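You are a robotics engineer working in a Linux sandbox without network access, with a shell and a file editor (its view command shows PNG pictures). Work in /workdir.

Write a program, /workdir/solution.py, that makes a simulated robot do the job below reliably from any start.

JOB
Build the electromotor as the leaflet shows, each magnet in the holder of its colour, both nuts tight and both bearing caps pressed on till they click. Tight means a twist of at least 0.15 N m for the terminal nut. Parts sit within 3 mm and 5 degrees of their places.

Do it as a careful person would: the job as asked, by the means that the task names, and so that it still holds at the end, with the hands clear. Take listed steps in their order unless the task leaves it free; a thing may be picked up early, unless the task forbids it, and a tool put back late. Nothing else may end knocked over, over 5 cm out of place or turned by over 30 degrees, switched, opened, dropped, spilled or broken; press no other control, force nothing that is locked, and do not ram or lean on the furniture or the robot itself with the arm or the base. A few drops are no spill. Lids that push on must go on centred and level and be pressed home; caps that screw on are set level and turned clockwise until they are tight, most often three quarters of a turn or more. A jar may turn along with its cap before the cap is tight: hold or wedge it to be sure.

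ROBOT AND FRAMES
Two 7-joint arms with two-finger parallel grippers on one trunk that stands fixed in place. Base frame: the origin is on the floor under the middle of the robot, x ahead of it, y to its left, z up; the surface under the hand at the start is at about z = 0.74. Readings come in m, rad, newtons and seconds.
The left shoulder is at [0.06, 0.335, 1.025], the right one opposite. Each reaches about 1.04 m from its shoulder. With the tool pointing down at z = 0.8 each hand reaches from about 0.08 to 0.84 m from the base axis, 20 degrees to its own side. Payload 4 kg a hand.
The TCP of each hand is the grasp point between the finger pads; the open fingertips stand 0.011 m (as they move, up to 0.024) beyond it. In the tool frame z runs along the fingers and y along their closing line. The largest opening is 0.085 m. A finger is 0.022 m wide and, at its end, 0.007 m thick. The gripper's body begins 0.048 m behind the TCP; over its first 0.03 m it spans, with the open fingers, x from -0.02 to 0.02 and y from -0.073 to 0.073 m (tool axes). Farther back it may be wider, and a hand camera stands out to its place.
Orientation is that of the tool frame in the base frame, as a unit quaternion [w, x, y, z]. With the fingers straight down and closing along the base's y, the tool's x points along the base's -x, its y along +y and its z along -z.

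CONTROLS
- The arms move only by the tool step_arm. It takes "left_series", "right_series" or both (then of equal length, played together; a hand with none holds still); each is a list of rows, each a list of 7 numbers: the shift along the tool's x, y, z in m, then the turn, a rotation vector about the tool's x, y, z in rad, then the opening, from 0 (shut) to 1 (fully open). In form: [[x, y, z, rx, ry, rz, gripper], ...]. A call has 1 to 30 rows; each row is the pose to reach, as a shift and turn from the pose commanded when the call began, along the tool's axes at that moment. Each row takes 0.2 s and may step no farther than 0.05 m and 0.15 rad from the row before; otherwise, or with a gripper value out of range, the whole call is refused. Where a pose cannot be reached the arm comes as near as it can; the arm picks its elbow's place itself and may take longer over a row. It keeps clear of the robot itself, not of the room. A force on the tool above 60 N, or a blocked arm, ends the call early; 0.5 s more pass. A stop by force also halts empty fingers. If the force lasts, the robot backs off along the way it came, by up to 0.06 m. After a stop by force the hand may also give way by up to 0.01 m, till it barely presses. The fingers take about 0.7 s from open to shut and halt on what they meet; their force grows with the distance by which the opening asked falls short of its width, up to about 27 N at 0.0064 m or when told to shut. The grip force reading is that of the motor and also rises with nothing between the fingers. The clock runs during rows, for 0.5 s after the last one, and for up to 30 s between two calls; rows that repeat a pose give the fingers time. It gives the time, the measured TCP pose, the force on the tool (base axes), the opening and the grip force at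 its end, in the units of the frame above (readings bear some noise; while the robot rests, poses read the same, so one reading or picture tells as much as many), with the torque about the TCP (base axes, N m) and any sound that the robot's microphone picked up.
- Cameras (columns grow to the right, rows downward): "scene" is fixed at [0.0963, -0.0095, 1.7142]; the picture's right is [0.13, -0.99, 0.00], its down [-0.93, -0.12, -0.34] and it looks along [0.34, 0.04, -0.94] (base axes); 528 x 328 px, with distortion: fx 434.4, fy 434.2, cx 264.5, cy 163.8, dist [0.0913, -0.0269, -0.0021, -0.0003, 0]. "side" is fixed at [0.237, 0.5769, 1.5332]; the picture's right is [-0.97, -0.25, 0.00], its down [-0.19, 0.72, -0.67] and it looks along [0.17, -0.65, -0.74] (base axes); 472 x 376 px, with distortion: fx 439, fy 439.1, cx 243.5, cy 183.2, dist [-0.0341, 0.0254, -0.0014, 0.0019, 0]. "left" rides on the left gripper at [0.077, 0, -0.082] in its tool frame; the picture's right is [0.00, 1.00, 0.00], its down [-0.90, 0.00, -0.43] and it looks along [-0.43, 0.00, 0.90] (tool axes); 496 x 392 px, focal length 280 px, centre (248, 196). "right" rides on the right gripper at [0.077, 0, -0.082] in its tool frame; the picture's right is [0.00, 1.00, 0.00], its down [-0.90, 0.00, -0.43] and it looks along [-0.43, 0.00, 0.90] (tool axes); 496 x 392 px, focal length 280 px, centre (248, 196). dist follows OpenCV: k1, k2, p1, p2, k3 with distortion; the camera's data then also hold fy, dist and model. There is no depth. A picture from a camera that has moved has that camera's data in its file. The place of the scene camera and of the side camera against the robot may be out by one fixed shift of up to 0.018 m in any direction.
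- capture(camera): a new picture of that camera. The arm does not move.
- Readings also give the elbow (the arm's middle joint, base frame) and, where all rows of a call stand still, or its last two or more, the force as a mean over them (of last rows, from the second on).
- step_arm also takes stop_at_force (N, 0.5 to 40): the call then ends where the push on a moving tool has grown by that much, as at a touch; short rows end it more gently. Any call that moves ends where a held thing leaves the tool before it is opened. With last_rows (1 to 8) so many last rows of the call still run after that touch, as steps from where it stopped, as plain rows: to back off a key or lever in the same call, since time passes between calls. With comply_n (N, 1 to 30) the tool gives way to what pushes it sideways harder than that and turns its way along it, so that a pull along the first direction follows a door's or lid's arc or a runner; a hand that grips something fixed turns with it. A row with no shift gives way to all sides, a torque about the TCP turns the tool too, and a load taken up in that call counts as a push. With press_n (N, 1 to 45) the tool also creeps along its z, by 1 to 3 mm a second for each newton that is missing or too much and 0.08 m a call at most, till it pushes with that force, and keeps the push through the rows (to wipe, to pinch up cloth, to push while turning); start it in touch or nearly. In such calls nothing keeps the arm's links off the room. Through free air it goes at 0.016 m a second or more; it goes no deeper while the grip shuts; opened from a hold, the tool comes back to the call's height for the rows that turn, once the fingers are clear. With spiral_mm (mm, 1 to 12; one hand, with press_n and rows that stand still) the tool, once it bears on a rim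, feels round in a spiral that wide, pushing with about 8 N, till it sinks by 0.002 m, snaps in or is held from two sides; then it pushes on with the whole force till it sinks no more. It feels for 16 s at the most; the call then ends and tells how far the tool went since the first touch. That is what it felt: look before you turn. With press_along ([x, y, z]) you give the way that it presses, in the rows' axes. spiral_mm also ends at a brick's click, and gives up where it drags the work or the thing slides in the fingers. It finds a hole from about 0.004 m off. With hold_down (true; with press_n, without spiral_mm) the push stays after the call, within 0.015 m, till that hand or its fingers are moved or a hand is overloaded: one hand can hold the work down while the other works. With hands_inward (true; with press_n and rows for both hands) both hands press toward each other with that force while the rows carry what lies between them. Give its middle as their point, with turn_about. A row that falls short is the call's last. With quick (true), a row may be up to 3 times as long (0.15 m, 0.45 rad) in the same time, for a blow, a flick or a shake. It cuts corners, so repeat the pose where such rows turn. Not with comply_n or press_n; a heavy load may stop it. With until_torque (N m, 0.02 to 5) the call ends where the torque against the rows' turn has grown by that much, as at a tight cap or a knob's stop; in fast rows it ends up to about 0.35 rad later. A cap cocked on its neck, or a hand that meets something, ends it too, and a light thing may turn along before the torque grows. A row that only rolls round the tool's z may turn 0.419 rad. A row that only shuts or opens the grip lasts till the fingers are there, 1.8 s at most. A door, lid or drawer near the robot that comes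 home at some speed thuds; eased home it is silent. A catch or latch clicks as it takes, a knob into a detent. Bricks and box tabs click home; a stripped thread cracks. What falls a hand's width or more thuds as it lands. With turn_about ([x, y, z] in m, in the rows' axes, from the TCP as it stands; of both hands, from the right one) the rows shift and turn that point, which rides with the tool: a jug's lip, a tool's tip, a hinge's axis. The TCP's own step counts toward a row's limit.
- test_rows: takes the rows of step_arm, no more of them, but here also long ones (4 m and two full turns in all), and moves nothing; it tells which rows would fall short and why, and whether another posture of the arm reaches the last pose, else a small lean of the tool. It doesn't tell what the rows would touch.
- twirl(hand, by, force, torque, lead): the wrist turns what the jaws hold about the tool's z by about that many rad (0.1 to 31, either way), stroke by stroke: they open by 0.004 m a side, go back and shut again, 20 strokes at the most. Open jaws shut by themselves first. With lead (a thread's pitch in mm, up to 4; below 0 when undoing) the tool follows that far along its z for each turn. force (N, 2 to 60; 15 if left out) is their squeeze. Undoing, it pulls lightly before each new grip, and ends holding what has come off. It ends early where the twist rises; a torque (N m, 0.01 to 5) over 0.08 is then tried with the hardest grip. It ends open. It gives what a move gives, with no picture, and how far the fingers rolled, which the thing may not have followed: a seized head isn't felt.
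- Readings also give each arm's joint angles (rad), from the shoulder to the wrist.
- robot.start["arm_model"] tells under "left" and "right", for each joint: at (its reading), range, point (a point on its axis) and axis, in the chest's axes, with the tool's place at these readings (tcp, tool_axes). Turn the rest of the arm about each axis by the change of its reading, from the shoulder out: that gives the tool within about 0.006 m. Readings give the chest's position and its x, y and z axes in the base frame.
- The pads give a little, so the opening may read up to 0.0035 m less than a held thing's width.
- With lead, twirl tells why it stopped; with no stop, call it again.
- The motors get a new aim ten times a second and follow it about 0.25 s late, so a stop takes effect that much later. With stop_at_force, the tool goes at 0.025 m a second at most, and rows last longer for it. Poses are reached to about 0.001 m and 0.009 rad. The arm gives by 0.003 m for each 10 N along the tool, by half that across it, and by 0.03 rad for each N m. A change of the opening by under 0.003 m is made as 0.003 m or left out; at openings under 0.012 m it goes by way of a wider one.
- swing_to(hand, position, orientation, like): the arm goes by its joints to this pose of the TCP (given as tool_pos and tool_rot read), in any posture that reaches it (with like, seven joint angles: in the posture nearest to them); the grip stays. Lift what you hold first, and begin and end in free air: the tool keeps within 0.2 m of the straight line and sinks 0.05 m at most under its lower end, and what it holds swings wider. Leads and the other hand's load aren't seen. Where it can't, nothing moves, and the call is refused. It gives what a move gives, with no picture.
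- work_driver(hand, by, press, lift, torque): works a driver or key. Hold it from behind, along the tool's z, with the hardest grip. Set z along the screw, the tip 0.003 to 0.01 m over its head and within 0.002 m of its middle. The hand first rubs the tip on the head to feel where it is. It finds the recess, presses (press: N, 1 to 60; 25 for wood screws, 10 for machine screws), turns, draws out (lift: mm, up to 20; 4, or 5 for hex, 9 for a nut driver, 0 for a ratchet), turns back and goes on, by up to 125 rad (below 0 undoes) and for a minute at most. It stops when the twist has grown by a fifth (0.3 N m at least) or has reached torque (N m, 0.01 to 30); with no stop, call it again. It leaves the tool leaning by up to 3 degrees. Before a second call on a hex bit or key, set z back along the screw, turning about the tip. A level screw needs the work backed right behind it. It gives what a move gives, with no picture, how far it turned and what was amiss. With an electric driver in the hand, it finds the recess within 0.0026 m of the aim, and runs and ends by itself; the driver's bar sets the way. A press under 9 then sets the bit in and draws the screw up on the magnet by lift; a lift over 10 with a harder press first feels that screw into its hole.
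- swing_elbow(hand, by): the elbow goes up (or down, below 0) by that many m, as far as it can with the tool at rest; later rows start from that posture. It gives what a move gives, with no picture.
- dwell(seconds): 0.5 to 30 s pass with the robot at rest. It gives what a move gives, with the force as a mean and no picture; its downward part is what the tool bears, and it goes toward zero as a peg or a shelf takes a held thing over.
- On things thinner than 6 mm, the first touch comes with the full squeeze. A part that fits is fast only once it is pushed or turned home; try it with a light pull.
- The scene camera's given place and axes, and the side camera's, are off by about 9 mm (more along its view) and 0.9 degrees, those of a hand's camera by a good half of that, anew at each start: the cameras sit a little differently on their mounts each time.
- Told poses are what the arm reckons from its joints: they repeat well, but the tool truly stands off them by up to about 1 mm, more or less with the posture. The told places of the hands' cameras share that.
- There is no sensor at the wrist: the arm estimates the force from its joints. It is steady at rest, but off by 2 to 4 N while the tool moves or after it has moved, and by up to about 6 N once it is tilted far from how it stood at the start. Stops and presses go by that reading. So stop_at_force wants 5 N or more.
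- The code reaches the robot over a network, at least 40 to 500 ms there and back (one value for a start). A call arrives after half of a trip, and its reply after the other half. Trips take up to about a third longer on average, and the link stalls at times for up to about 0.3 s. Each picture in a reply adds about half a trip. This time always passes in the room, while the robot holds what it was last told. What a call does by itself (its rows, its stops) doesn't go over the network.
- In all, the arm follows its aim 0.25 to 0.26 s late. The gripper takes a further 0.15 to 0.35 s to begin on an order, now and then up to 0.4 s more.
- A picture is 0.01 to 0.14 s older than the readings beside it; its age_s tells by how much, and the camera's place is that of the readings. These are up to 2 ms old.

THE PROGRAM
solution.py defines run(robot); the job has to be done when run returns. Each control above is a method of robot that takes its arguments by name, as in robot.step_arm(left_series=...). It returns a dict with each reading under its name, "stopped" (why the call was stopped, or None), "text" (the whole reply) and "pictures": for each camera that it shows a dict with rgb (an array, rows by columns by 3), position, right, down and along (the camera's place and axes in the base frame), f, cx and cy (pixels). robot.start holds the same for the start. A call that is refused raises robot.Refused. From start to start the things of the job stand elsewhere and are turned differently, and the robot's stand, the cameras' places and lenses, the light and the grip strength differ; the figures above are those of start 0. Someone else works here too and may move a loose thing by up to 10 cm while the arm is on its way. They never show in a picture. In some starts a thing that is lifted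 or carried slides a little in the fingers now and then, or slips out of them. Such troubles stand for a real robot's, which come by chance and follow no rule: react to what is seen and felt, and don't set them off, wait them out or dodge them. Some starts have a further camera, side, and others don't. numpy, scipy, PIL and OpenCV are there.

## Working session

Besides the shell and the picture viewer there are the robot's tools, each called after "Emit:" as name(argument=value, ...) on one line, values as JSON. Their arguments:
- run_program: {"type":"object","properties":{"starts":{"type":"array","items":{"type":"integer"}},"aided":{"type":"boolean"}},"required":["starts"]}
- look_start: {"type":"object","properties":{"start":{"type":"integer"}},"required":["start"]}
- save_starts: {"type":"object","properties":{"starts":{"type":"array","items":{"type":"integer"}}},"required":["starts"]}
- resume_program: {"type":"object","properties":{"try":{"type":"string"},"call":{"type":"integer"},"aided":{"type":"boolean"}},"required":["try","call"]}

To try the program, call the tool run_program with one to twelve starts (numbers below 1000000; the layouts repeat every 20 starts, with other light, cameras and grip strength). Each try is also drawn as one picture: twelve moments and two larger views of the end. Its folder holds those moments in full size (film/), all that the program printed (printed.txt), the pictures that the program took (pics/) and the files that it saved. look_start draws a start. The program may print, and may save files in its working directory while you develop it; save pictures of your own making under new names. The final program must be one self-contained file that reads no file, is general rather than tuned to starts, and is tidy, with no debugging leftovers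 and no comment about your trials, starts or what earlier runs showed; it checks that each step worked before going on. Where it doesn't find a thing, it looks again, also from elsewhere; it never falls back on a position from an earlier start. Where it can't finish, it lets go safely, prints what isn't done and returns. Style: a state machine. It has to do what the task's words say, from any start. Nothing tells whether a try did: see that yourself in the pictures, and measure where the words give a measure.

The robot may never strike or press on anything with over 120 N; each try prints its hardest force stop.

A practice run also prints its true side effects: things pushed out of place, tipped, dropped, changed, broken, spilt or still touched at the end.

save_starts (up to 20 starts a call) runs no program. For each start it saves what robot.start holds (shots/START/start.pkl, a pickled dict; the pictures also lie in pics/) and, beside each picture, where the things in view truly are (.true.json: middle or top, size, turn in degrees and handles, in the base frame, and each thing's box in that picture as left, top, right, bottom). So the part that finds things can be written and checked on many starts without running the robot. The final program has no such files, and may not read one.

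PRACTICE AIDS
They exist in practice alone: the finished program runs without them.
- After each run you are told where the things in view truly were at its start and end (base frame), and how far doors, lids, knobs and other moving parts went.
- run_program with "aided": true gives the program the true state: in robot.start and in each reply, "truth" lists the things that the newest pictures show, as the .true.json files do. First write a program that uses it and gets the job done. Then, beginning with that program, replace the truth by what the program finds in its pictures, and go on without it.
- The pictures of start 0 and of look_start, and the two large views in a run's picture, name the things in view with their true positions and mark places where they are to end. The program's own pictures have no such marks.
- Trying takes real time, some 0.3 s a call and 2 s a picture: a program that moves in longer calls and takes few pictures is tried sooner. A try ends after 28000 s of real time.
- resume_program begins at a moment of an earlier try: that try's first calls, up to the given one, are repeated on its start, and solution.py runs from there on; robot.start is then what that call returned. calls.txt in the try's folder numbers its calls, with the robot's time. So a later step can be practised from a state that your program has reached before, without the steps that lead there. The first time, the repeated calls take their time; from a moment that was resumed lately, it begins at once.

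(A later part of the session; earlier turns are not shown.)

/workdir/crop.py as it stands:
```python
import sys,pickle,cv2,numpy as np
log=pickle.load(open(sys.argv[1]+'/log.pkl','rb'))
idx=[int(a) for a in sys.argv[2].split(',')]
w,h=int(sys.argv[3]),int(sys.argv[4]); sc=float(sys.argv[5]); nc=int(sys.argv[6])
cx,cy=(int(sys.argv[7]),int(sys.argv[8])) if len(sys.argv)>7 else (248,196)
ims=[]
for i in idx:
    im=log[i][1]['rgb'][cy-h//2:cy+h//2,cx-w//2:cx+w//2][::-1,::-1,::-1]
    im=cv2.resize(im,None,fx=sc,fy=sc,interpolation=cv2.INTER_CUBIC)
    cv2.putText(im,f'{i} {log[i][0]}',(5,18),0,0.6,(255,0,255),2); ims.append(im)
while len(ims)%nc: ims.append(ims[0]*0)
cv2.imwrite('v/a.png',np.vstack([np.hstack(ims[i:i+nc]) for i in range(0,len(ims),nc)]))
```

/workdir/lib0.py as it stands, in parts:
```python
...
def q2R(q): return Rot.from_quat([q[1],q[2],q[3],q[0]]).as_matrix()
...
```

View /workdir/v/a.png

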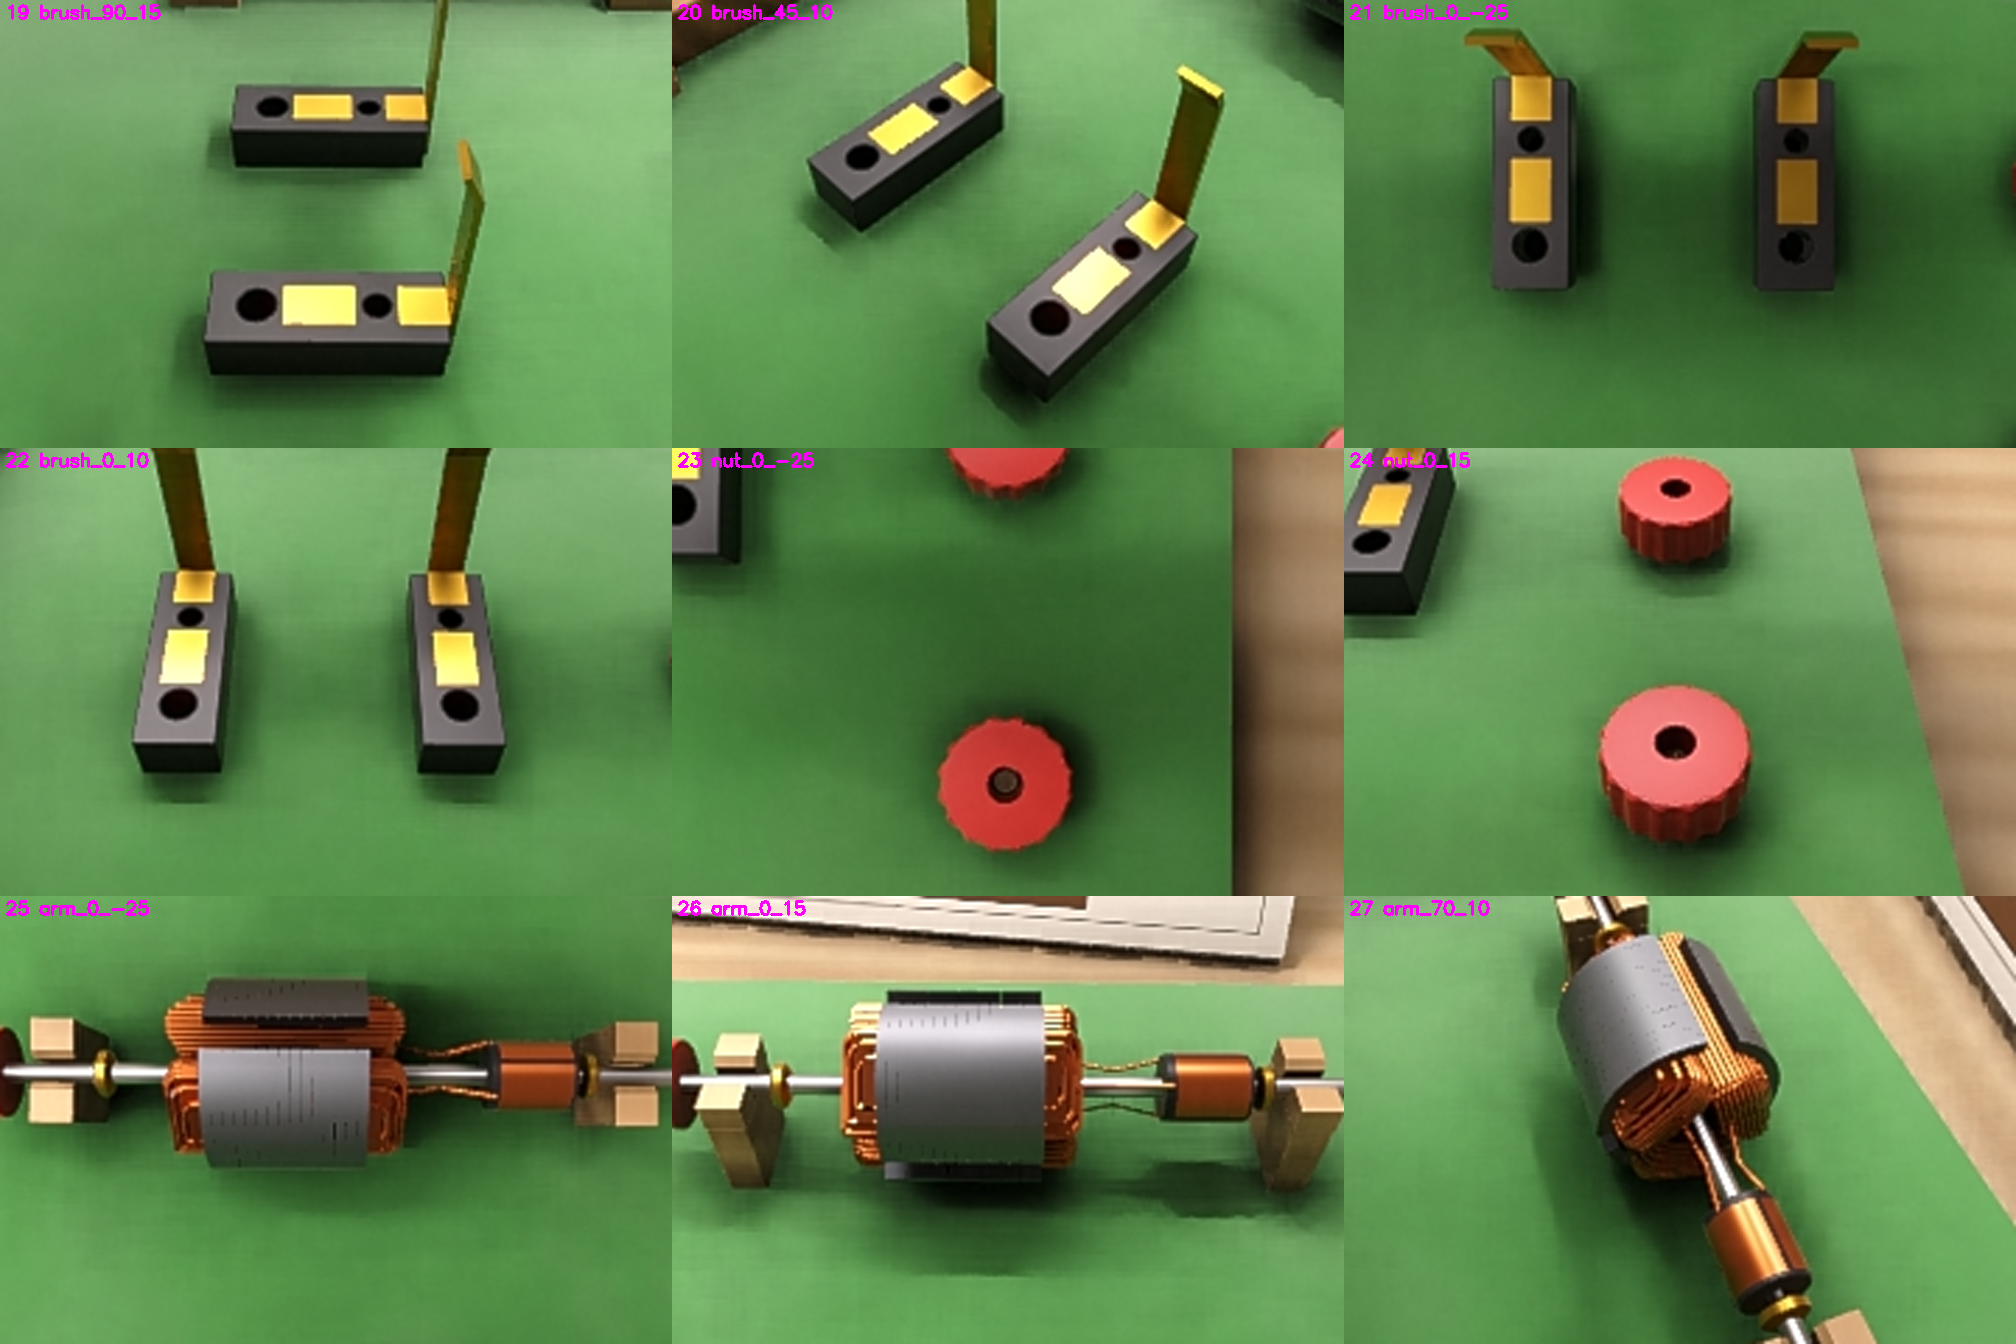

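```bash
cd /workdir
python3 -c "
import pickle,numpy as np,cv2
from lib0 import *
np.set_printoptions(precision=4,suppress=True)
ims=[]
for s in range(20):
    d=pickle.load(open(f'shots/{s}/start.pkl','rb'))
    o=[]
    for h in ('left','right'):
        c=d['pictures'][h]; R=q2R(d[h+'_tool_rot']); p=np.array(d[h+'_tool_pos'])
        o+= [R.T@(c['position']-p),R.T@c['along'],c['f'],c['cx'],c['cy'],c.get('dist'),d[h+'_opening']]
        ims.append(c['rgb'])
    print(s,*o)
M=np.vstack([np.hstack(ims[r*4:r*4+4]) for r in range(4)])
cv2.imwrite('v/a.png',M[...,::-1])
"
```

```text
0 [ 0.0779 -0.0008 -0.0815] [-0.4299 -0.0004  0.903 ] 279.8 248.0 196.0 None 0.0853 [ 0.0765  0.     -0.0819] [-0.4301 -0.0003  0.9027] 279.8 248.0 196.0 None 0.0853
1 [ 0.0787 -0.0001 -0.081 ] [-0.4312  0.001   0.9023] 279.8 248.0 196.0 None 0.0851 [ 0.0765  0.0004 -0.0821] [-0.4309  0.      0.9024] 279.8 248.0 196.0 None 0.0851
2 [ 0.076   0.0009 -0.0809] [-0.4318 -0.0009  0.9019] 279.8 248.0 196.0 None 0.0852 [ 0.0768 -0.0003 -0.0822] [-0.4299 -0.0018  0.903 ] 279.8 248.0 196.0 None 0.0852
3 [ 0.0757  0.0008 -0.0811] [-0.4301 -0.0015  0.9028] 279.8 248.0 196.0 None 0.0852 [ 0.0771 -0.0005 -0.0819] [-0.4295 -0.0002  0.9031] 279.8 248.0 196.0 None 0.0852
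4 [ 0.0751 -0.0006 -0.0813] [-0.4304  0.0009  0.9026] 279.8 248.0 196.0 None 0.0851 [ 0.0771 -0.0003 -0.082 ] [-0.4298  0.0009  0.9029] 279.8 248.0 196.0 None 0.0851
5 [ 0.0755  0.001  -0.081 ] [-0.4301  0.0003  0.9027] 279.8 248.0 196.0 None 0.0851 [ 0.0772 -0.0006 -0.0822] [-0.4299  0.001   0.9029] 279.8 248.0 196.0 None 0.0851
6 [ 0.0765  0.0017 -0.0814] [-0.4307  0.0009  0.9025] 279.8 248.0 196.0 None 0.0852 [ 0.0767 -0.0004 -0.0821] [-0.4299  0.0025  0.9029] 279.8 248.0 196.0 None 0.0852
7 [ 0.0754  0.0007 -0.0812] [-0.4296 -0.0007  0.903 ] 279.8 248.0 196.0 None 0.0851 [ 0.0771 -0.0004 -0.0818] [-0.4306 -0.0007  0.9026] 279.8 248.0 196.0 None 0.0851
8 [ 0.0764 -0.0014 -0.0811] [-0.4308 -0.0008  0.9024] 279.8 248.0 196.0 None 0.0851 [ 0.0772  0.0004 -0.082 ] [-0.4305 -0.0004  0.9026] 279.8 248.0 196.0 None 0.0851
9 [ 0.0768 -0.0014 -0.081 ] [-0.4313  0.0011  0.9023] 279.8 248.0 196.0 None 0.0852 [ 0.0773  0.0001 -0.0821] [-0.431   0.0012  0.9024] 279.8 248.0 196.0 None 0.0852
10 [ 0.0784 -0.0007 -0.0813] [-0.4314  0.0003  0.9022] 279.8 248.0 196.0 None 0.0853 [ 0.0767  0.0005 -0.082 ] [-0.4313 -0.0004  0.9022] 279.8 248.0 196.0 None 0.0853
11 [ 0.0776  0.0009 -0.0812] [-0.4312 -0.0005  0.9023] 279.8 248.0 196.0 None 0.0852 [ 0.0765 -0.0001 -0.082 ] [-0.4315 -0.0012  0.9021] 279.8 248.0 196.0 None 0.0852
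12 [ 0.0784 -0.0007 -0.0811] [-0.4301  0.0013  0.9028] 279.8 248.0 196.0 None 0.0851 [ 0.0765  0.0002 -0.0817] [-0.4294  0.0004  0.9031] 279.8 248.0 196.0 None 0.0851
13 [ 0.0781 -0.0003 -0.0811] [-0.4305 -0.0001  0.9026] 279.8 248.0 196.0 None 0.0851 [ 0.0769  0.0004 -0.082 ] [-0.4299 -0.0009  0.9029] 279.8 248.0 196.0 None 0.0851
14 [ 0.0767  0.0015 -0.0811] [-0.432   0.0017  0.9018] 279.8 248.0 196.0 None 0.0852 [ 0.0753 -0.0006 -0.078 ] [-0.4313  0.0015  0.9022] 279.8 248.0 196.0 None 0.0852
15 [ 0.0785 -0.0002 -0.0813] [-0.4321 -0.0016  0.9018] 279.8 248.0 196.0 None 0.0851 [ 0.0766  0.0008 -0.082 ] [-0.4318 -0.0025  0.902 ] 279.8 248.0 196.0 None 0.0851
16 [ 0.0773 -0.0015 -0.0814] [-0.4296  0.0019  0.9031] 279.8 248.0 196.0 None 0.0853 [ 0.0768  0.0007 -0.0819] [-0.4304  0.0015  0.9026] 279.8 248.0 196.0 None 0.0853
17 [ 0.0757 -0.0009 -0.0813] [-0.431  -0.0011  0.9023] 279.8 248.0 196.0 None 0.0851 [ 0.0775  0.     -0.082 ] [-0.4305 -0.0013  0.9026] 279.8 248.0 196.0 None 0.0851
18 [ 0.0778 -0.001  -0.0814] [-0.4293 -0.001   0.9033] 279.8 248.0 196.0 None 0.0851 [ 0.0768  0.0005 -0.0821] [-0.4294 -0.0003  0.9031] 279.8 248.0 196.0 None 0.0851
19 [ 0.0784  0.001  -0.0797] [-0.4308 -0.001   0.9024] 279.8 248.0 196.0 None 0.0851 [ 0.0774 -0.0005 -0.0821] [-0.431  -0.0015  0.9024] 279.8 248.0 196.0 None 0.0851
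```

View /workdir/v/a.png

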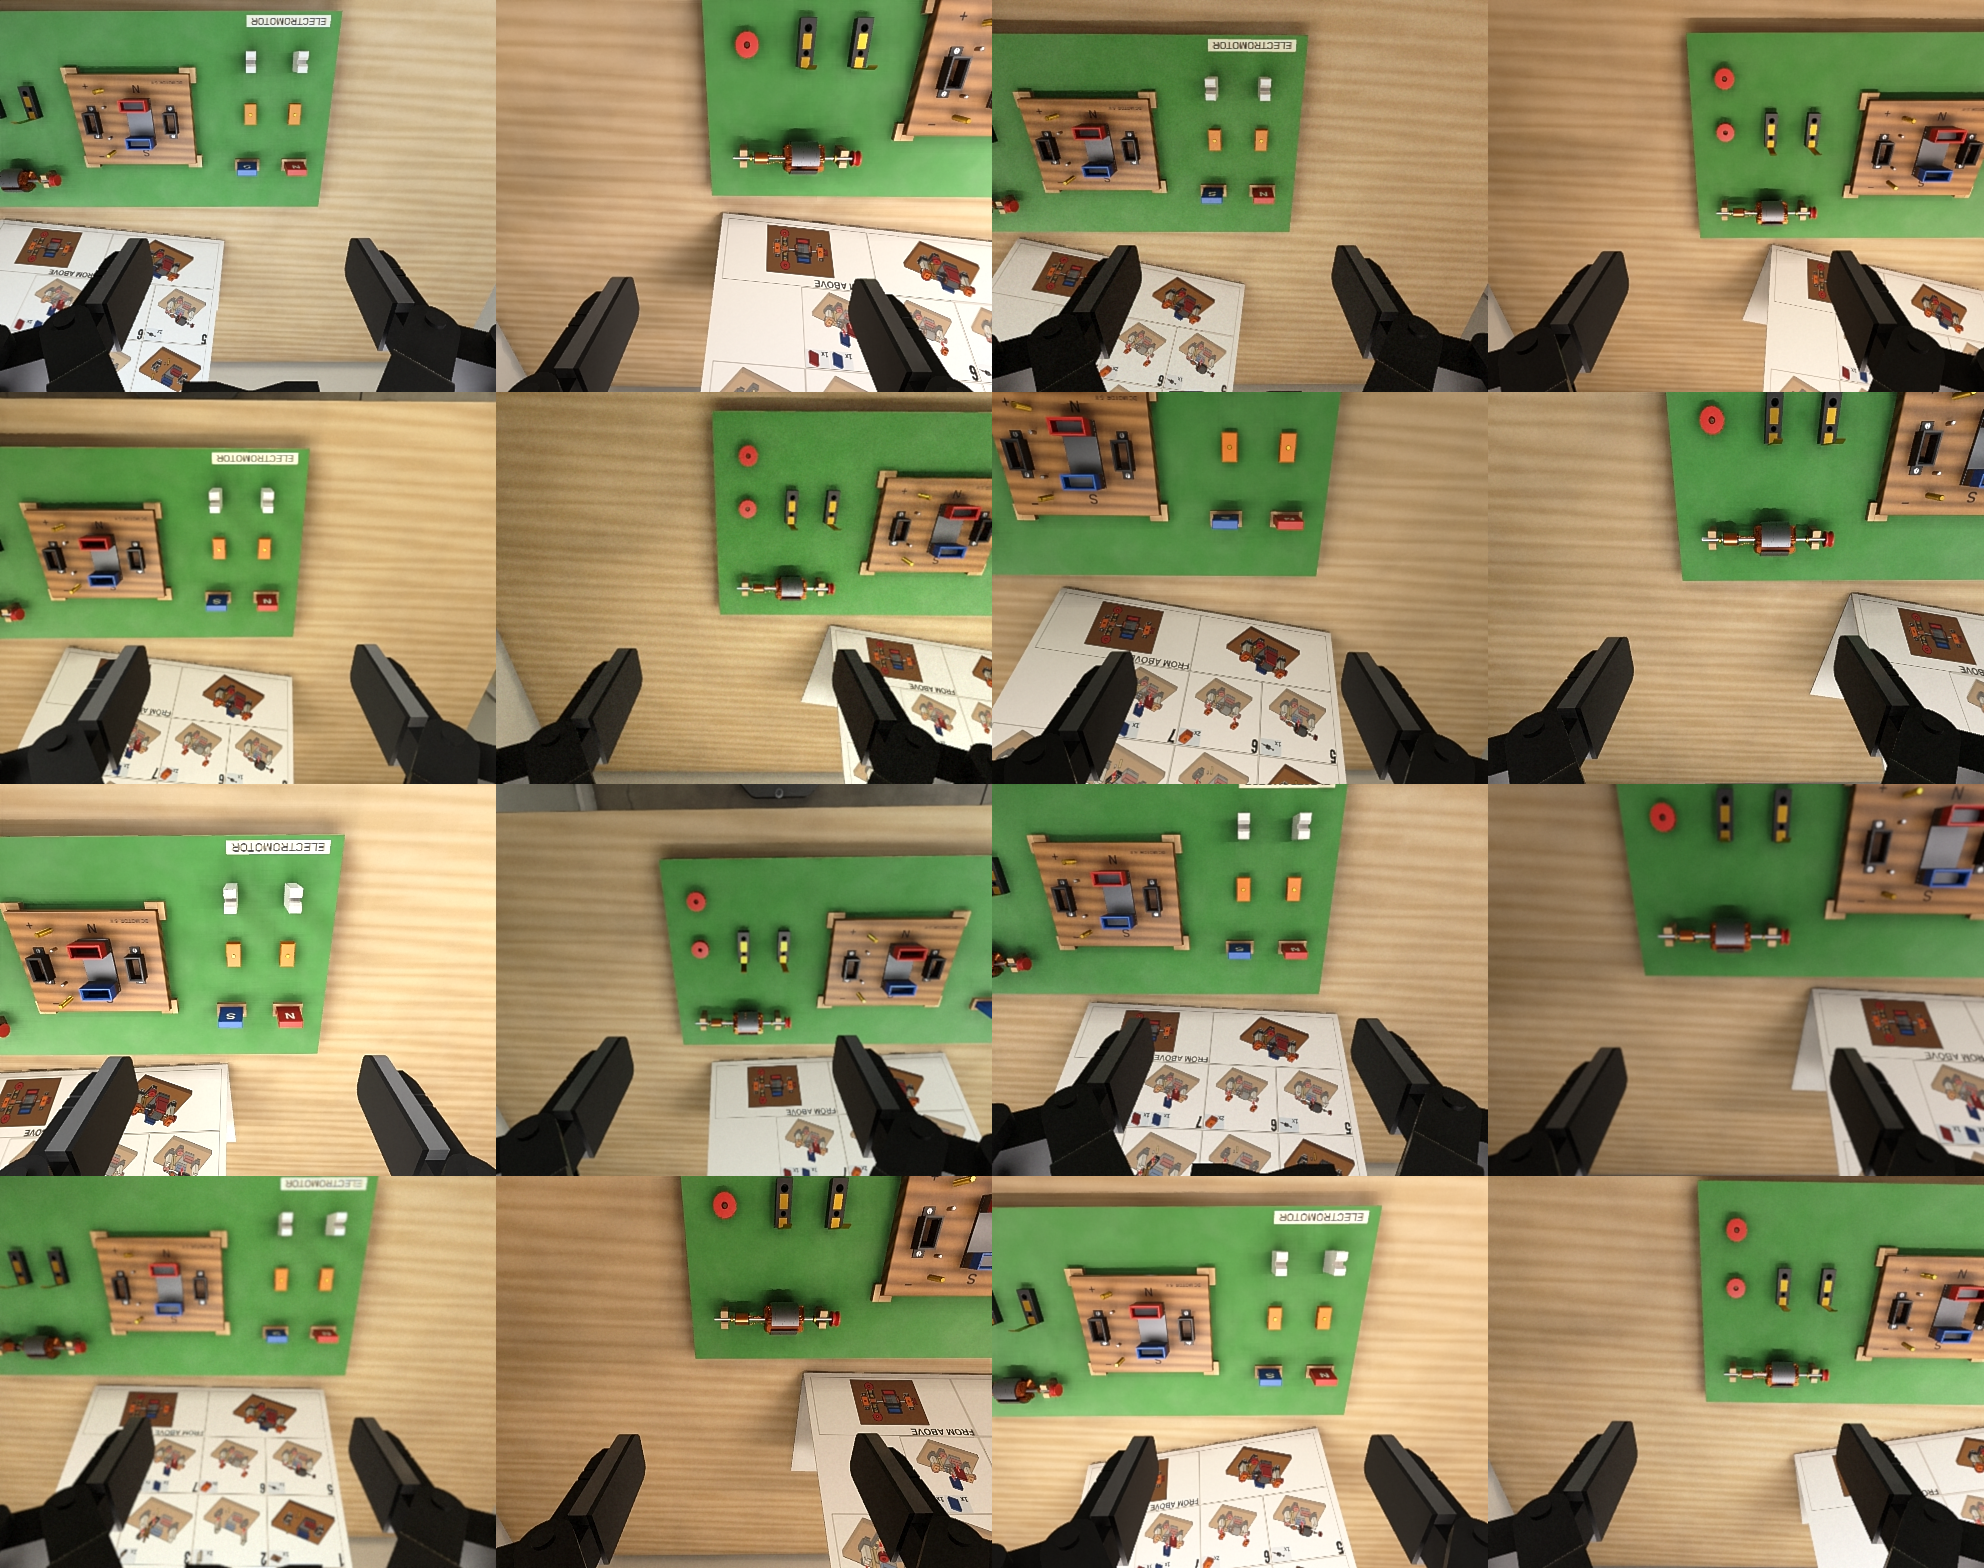

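```bash
cd /workdir; cat > z.py <<'E'
import sys,pickle,cv2,numpy as np
# z.py run  size scale ncols  i:x:y ...   (raw picture coords, not rotated)
log=pickle.load(open(sys.argv[1]+'/log.pkl','rb'))
w,h=map(int,sys.argv[2].split('x')); sc=int(sys.argv[3]); nc=int(sys.argv[4]); ims=[]
for a in sys.argv[5:]:
    i,x,y=map(int,a.split(':')); x0=min(max(x-w//2,0),496-w); y0=min(max(y-h//2,0),392-h)
    im=log[i][1]['rgb'][y0:y0+h,x0:x0+w,::-1]
    im=(255*(im/255.)**0.7).astype(np.uint8)
    im=cv2.resize(im,None,fx=sc,fy=sc,interpolation=cv2.INTER_CUBIC)
    cv2.putText(im,f'{i} {log[i][0]} @{x0},{y0}',(5,18),0,0.6,(255,0,255),2); ims.append(im)
while len(ims)%nc: ims.append(ims[0]*0)
cv2.imwrite('v/a.png',np.vstack([np.hstack(ims[i:i+nc]) for i in range(0,len(ims),nc)]))
E
python3 z.py runs/003_start0 130x130 5 3 0:320:190 0:185:190 3:250:120 18:250:130 7:110:300 7:390:300
```

```text
(no output)
```

View /workdir/v/a.png

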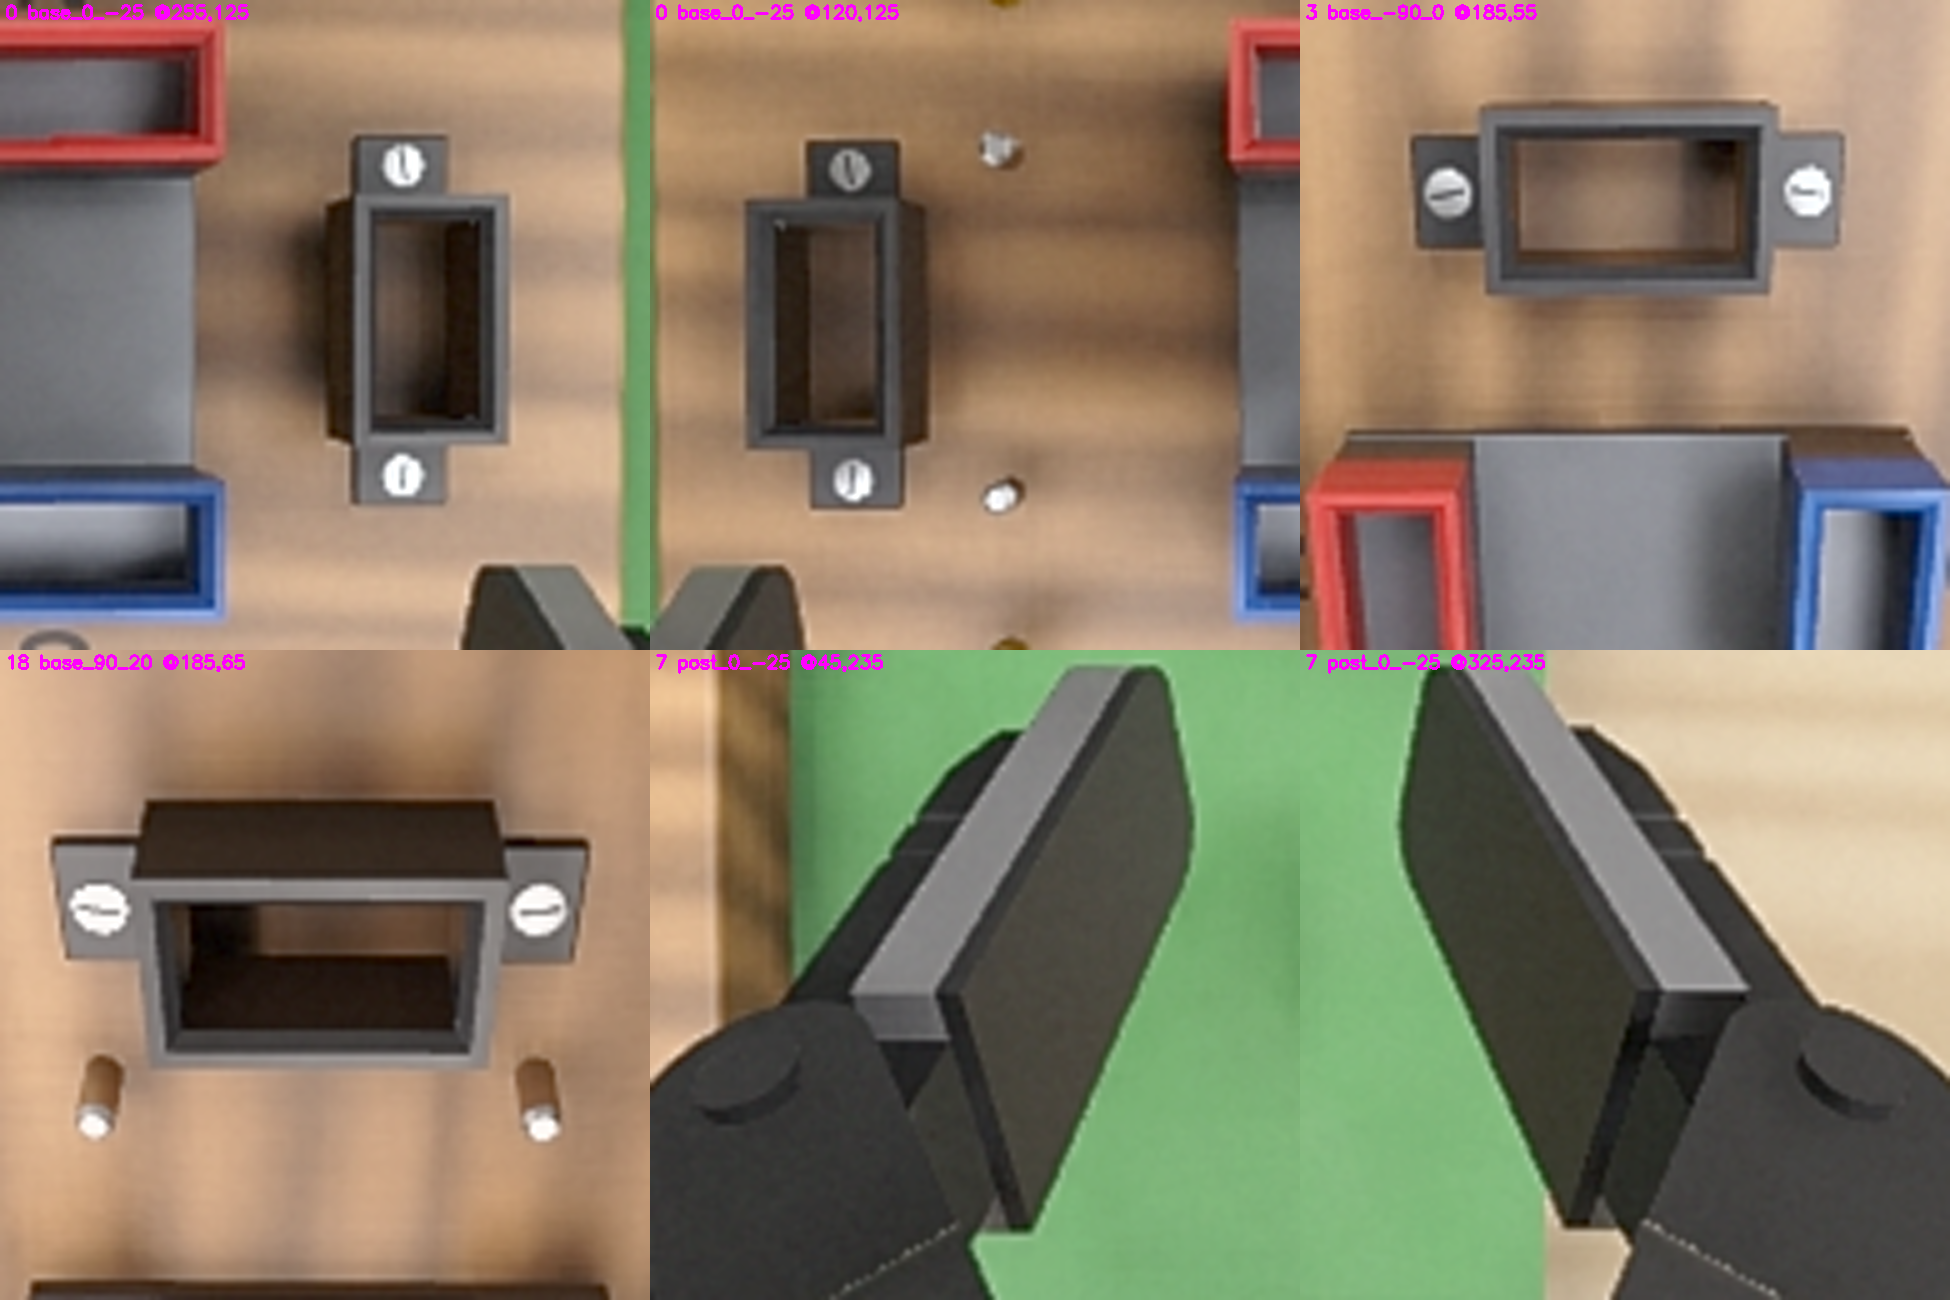

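```bash
cd /workdir; cat > ba0.py <<'E'
import pickle,numpy as np
from scipy.optimize import least_squares
from lib0 import *
np.set_printoptions(precision=2,suppress=True)
log=pickle.load(open('runs/003_start0/log.pkl','rb'))
obs={0:((0,0),dict(sLf=(224,240),sLn=(224,327),sRf=(469,239),sRn=(470,326),tf=(435,176),tn=(434,387),bL=(275,200),bR=(363,200),rL=(275,366),rR=(363,366),pnL=(163,421),pnR=(526,421))),
1:((694,0),dict(sLn=(912,331),sRn=(1170,330),tf=(1119,184),tn=(1142,376),bL=(974,199),bR=(1055,199),rL=(964,343),rR=(1058,343),pnL=(826,441),pnR=(1250,441))),
2:((1388,0),dict(sLn=(1666,409),sRn=(1842,246),tf=(1723,174),tn=(1872,274),bL=(1628,256),bR=(1697,211),rL=(1735,359),rR=(1808,298),pnL=(1497,329),pnR=(1947,268))),
3:((0,548),dict(sLf=(292,965),sLn=(393,965),sRf=(304,737),sRn=(382,737),tf=(247,745),tn=(440,745),pnL=(516,1049),pfL=(172,1049),bL=(253,889),bR=(259,798),rL=(433,889),rR=(425,798))),
4:((694,548),dict(sLf=(979,957),sLn=(1092,957),tf=(947,760),tn=(1127,760),pfL=(826,1052),pnL=(1245,1052)))}
names=sorted({k for v in obs.values() for k in v[1]})
def res(x):
    out=[]
    for i,(o,d) in obs.items():
        c=log[i][1]; R=np.c_[c['right'],c['down'],c['along']]; t=c['position']+R@x[:3]; R=R@Rot.from_rotvec(x[3:6]).as_matrix()
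        for k,(u,v) in d.items():
            P=x[6+3*names.index(k):][:3]+[0.42,0.035,0.765]; q=R.T@(P-t)
            out+=[248+279.8*q[0]/q[2]-(495.5-(u-o[0]+.5)/1.4),196+279.8*q[1]/q[2]-(391.5-(v-o[1]+.5)/1.4)]
    P=lambda k:x[6+3*names.index(k):][:3]
    out+=[(np.linalg.norm(P('pnL')-P('pnR'))-0.169)*2000,(P('tf')[2]-0.042)*3000,(P('tn')[2]-0.042)*3000]
    return np.array(out)
r=least_squares(res,np.zeros(6+3*len(names)))
print(r.x[:3]*1e3,np.degrees(r.x[3:6]),np.std(r.fun))
for i,k in enumerate(names): print(k,r.x[6+3*i:][:3]*1e3)
E
python3 ba0.py
```

```text
[-75.97 -24.12  -0.07] [-14.29  23.42 -22.29] 16.05825982741153
bL [18.02 49.83 41.38]
bR [38.64 10.37 43.75]
pfL [ 22.82 109.16 -15.82]
pnL [-84.1   64.71  48.45]
pnR [-26.39 -93.09  29.44]
rL [-47.61  12.64  31.79]
rR [-29.77 -25.11  37.17]
sLf [-14.37  69.01  24.37]
sLn [-48.43  45.61  19.6 ]
sRf [ 40.5  -42.9   36.81]
sRn [  3.16 -58.46  32.55]
tf [ 65.69 -13.25  42.42]
tn [-25.34 -56.88  41.9 ]
```

```bash
cd /workdir; python3 - <<'E'
s=open('ba0.py').read()
s=s.replace("r=least_squares(res,np.zeros(6+3*len(names)))","""g=dict(sLf=(20,56,17),sLn=(-20,56,17),sRf=(20,-56,17),sRn=(-20,-56,17),tf=(45,-38,42),tn=(-45,-38,42),bL=(34,28,38),bR=(34,-8,38),rL=(-34,28,38),rR=(-34,-8,38),pnL=(-65,85,14),pnR=(-65,-85,14),pfL=(65,85,14))
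r=least_squares(res,np.r_[np.zeros(6),np.array([g[k] for k in names]).ravel()*1e-3],loss='soft_l1');print(r.fun)""")
open('ba0.py','w').write(s)
E
python3 ba0.py
```

```text
[  -0.6     0.31   -0.46   -0.09    0.01    0.22   -0.42   -0.49   -0.
   -0.84   -1.18   -4.02    0.6    -0.15   -0.77   -0.15    0.88    0.6
   -0.38   -1.61    0.     -0.25    0.26   -0.55   -0.8     0.58    0.07
    0.46    0.59    0.9     2.32    0.93   -0.61   -0.86   -0.62    0.3
    1.51   -0.41   -0.06   -0.8     0.03    1.91   -0.12    2.12    0.25
    0.09    0.07   -0.26    0.3     1.04    0.62    0.83    1.34   -0.13
    3.89    0.62   -2.84   -0.37    0.9     1.3  -133.02 -180.02   -0.37
   -0.74   -0.23   -1.66   -0.37   -1.68   -0.26    0.01    0.1    -0.23
    0.09   -0.24   -0.55   -0.23    0.52   -1.66    0.56   -0.03    0.2
    1.1    -1.96   -1.94    2.58    2.4     0.56   -0.77   -0.03    0.47
   -0.3     0.16   -0.52    3.     -0.35    2.51   -0.43   -0.04    0.73
    1.23    0.21   -0.82   -1.09]
[ 0.19  4.93 -7.91] [-0.3   0.12 -0.05] 21.881516988387737
bL [34.57 29.02 41.23]
bR [34.2  -7.84 42.72]
pfL [66.19 84.72 13.7 ]
pnL [-64.27  85.32  17.57]
pnR [-64.39 -83.79  18.59]
rL [-32.63  28.87  42.72]
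rR [-33.48  -7.35  44.75]
sLf [20.56 55.83 19.96]
sLn [-20.06  55.89  19.78]
sRf [ 20.55 -56.97  21.81]
sRn [-20.04 -58.02  20.04]
tf [ 43.79 -36.96  41.73]
tn [-44.13 -36.8   41.64]
```

```bash
cd /workdir; python3 - <<'E'
s=open('ba0.py').read()
s=s.replace(",pnR=(1947,268)","").replace("(P('tf')[2]-0.042)*3000,(P('tn')[2]-0.042)*3000","(P('bL')[2]-0.042)*300,(P('rR')[2]-0.042)*300").replace(";print(r.fun)",""";k=0
for i,(o,d) in obs.items():
    print(i,{n:tuple(np.round(r.fun[k+2*j:k+2*j+2],1).tolist()) for j,n in enumerate(d)}); k+=2*len(d)""")
open('ba0.py','w').write(s)
E
python3 ba0.py
```

```text
0 {'sLf': (-0.4, 0.7), 'sLn': (-0.3, 0.4), 'sRf': (0.0, 0.7), 'sRn': (-0.1, 0.3), 'tf': (-0.3, 0.2), 'tn': (-2.5, -1.5), 'bL': (0.8, 0.2), 'bR': (-0.6, -0.0), 'rL': (1.0, 0.9), 'rR': (-0.4, -0.8), 'pnL': (0.0, 0.5), 'pnR': (0.5, 0.0)}
1 {'sLn': (-0.6, 0.4), 'sRn': (0.2, 0.2), 'tf': (0.1, -0.1), 'tn': (0.9, -0.3), 'bL': (-0.4, -0.9), 'bR': (-0.5, 0.1), 'rL': (2.0, -0.7), 'rR': (0.2, -1.5), 'pnL': (0.1, 2.1), 'pnR': (-0.4, 0.1)}
2 {'sLn': (0.2, -0.1), 'sRn': (-0.3, -0.3), 'tf': (-0.0, -0.2), 'tn': (0.4, -0.4), 'bL': (1.1, -0.1), 'bR': (3.5, 0.6), 'rL': (-2.8, -0.3), 'rR': (0.9, 0.8), 'pnL': (-132.4, -180.1)}
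3 {'sLf': (-0.5, -0.9), 'sLn': (-0.6, -1.0), 'sRf': (-0.8, 0.0), 'sRn': (-0.2, 0.2), 'tf': (0.2, -0.9), 'tn': (0.8, -0.2), 'pnL': (0.2, -1.2), 'pfL': (0.3, -0.0), 'bL': (-0.0, 2.1), 'bR': (-2.5, -1.1), 'rL': (2.3, 3.6), 'rR': (0.7, -0.2)}
4 {'sLf': (-0.0, 0.4), 'sLn': (-0.3, 0.3), 'tf': (-0.3, 0.8), 'tn': (0.6, 0.7), 'pfL': (-0.2, -0.0), 'pnL': (0.4, 1.0)}
[-0.65  4.64 -6.01] [-0.14  0.29  0.55] 22.058437083116562
bL [34.15 28.27 40.37]
bR [33.29 -8.38 41.74]
pfL [65.9  83.95 14.06]
pnL [-63.4   85.39  16.91]
pnR [-66.   -83.59  15.69]
rL [-32.65  28.76  42.  ]
rR [-33.78  -7.34  42.94]
sLf [20.55 55.24 18.98]
sLn [-19.84  55.67  18.95]
sRf [ 19.5  -57.47  19.5 ]
sRn [-20.84 -57.65  18.58]
tf [ 43.66 -38.2   38.28]
tn [-44.48 -37.99  37.32]
```

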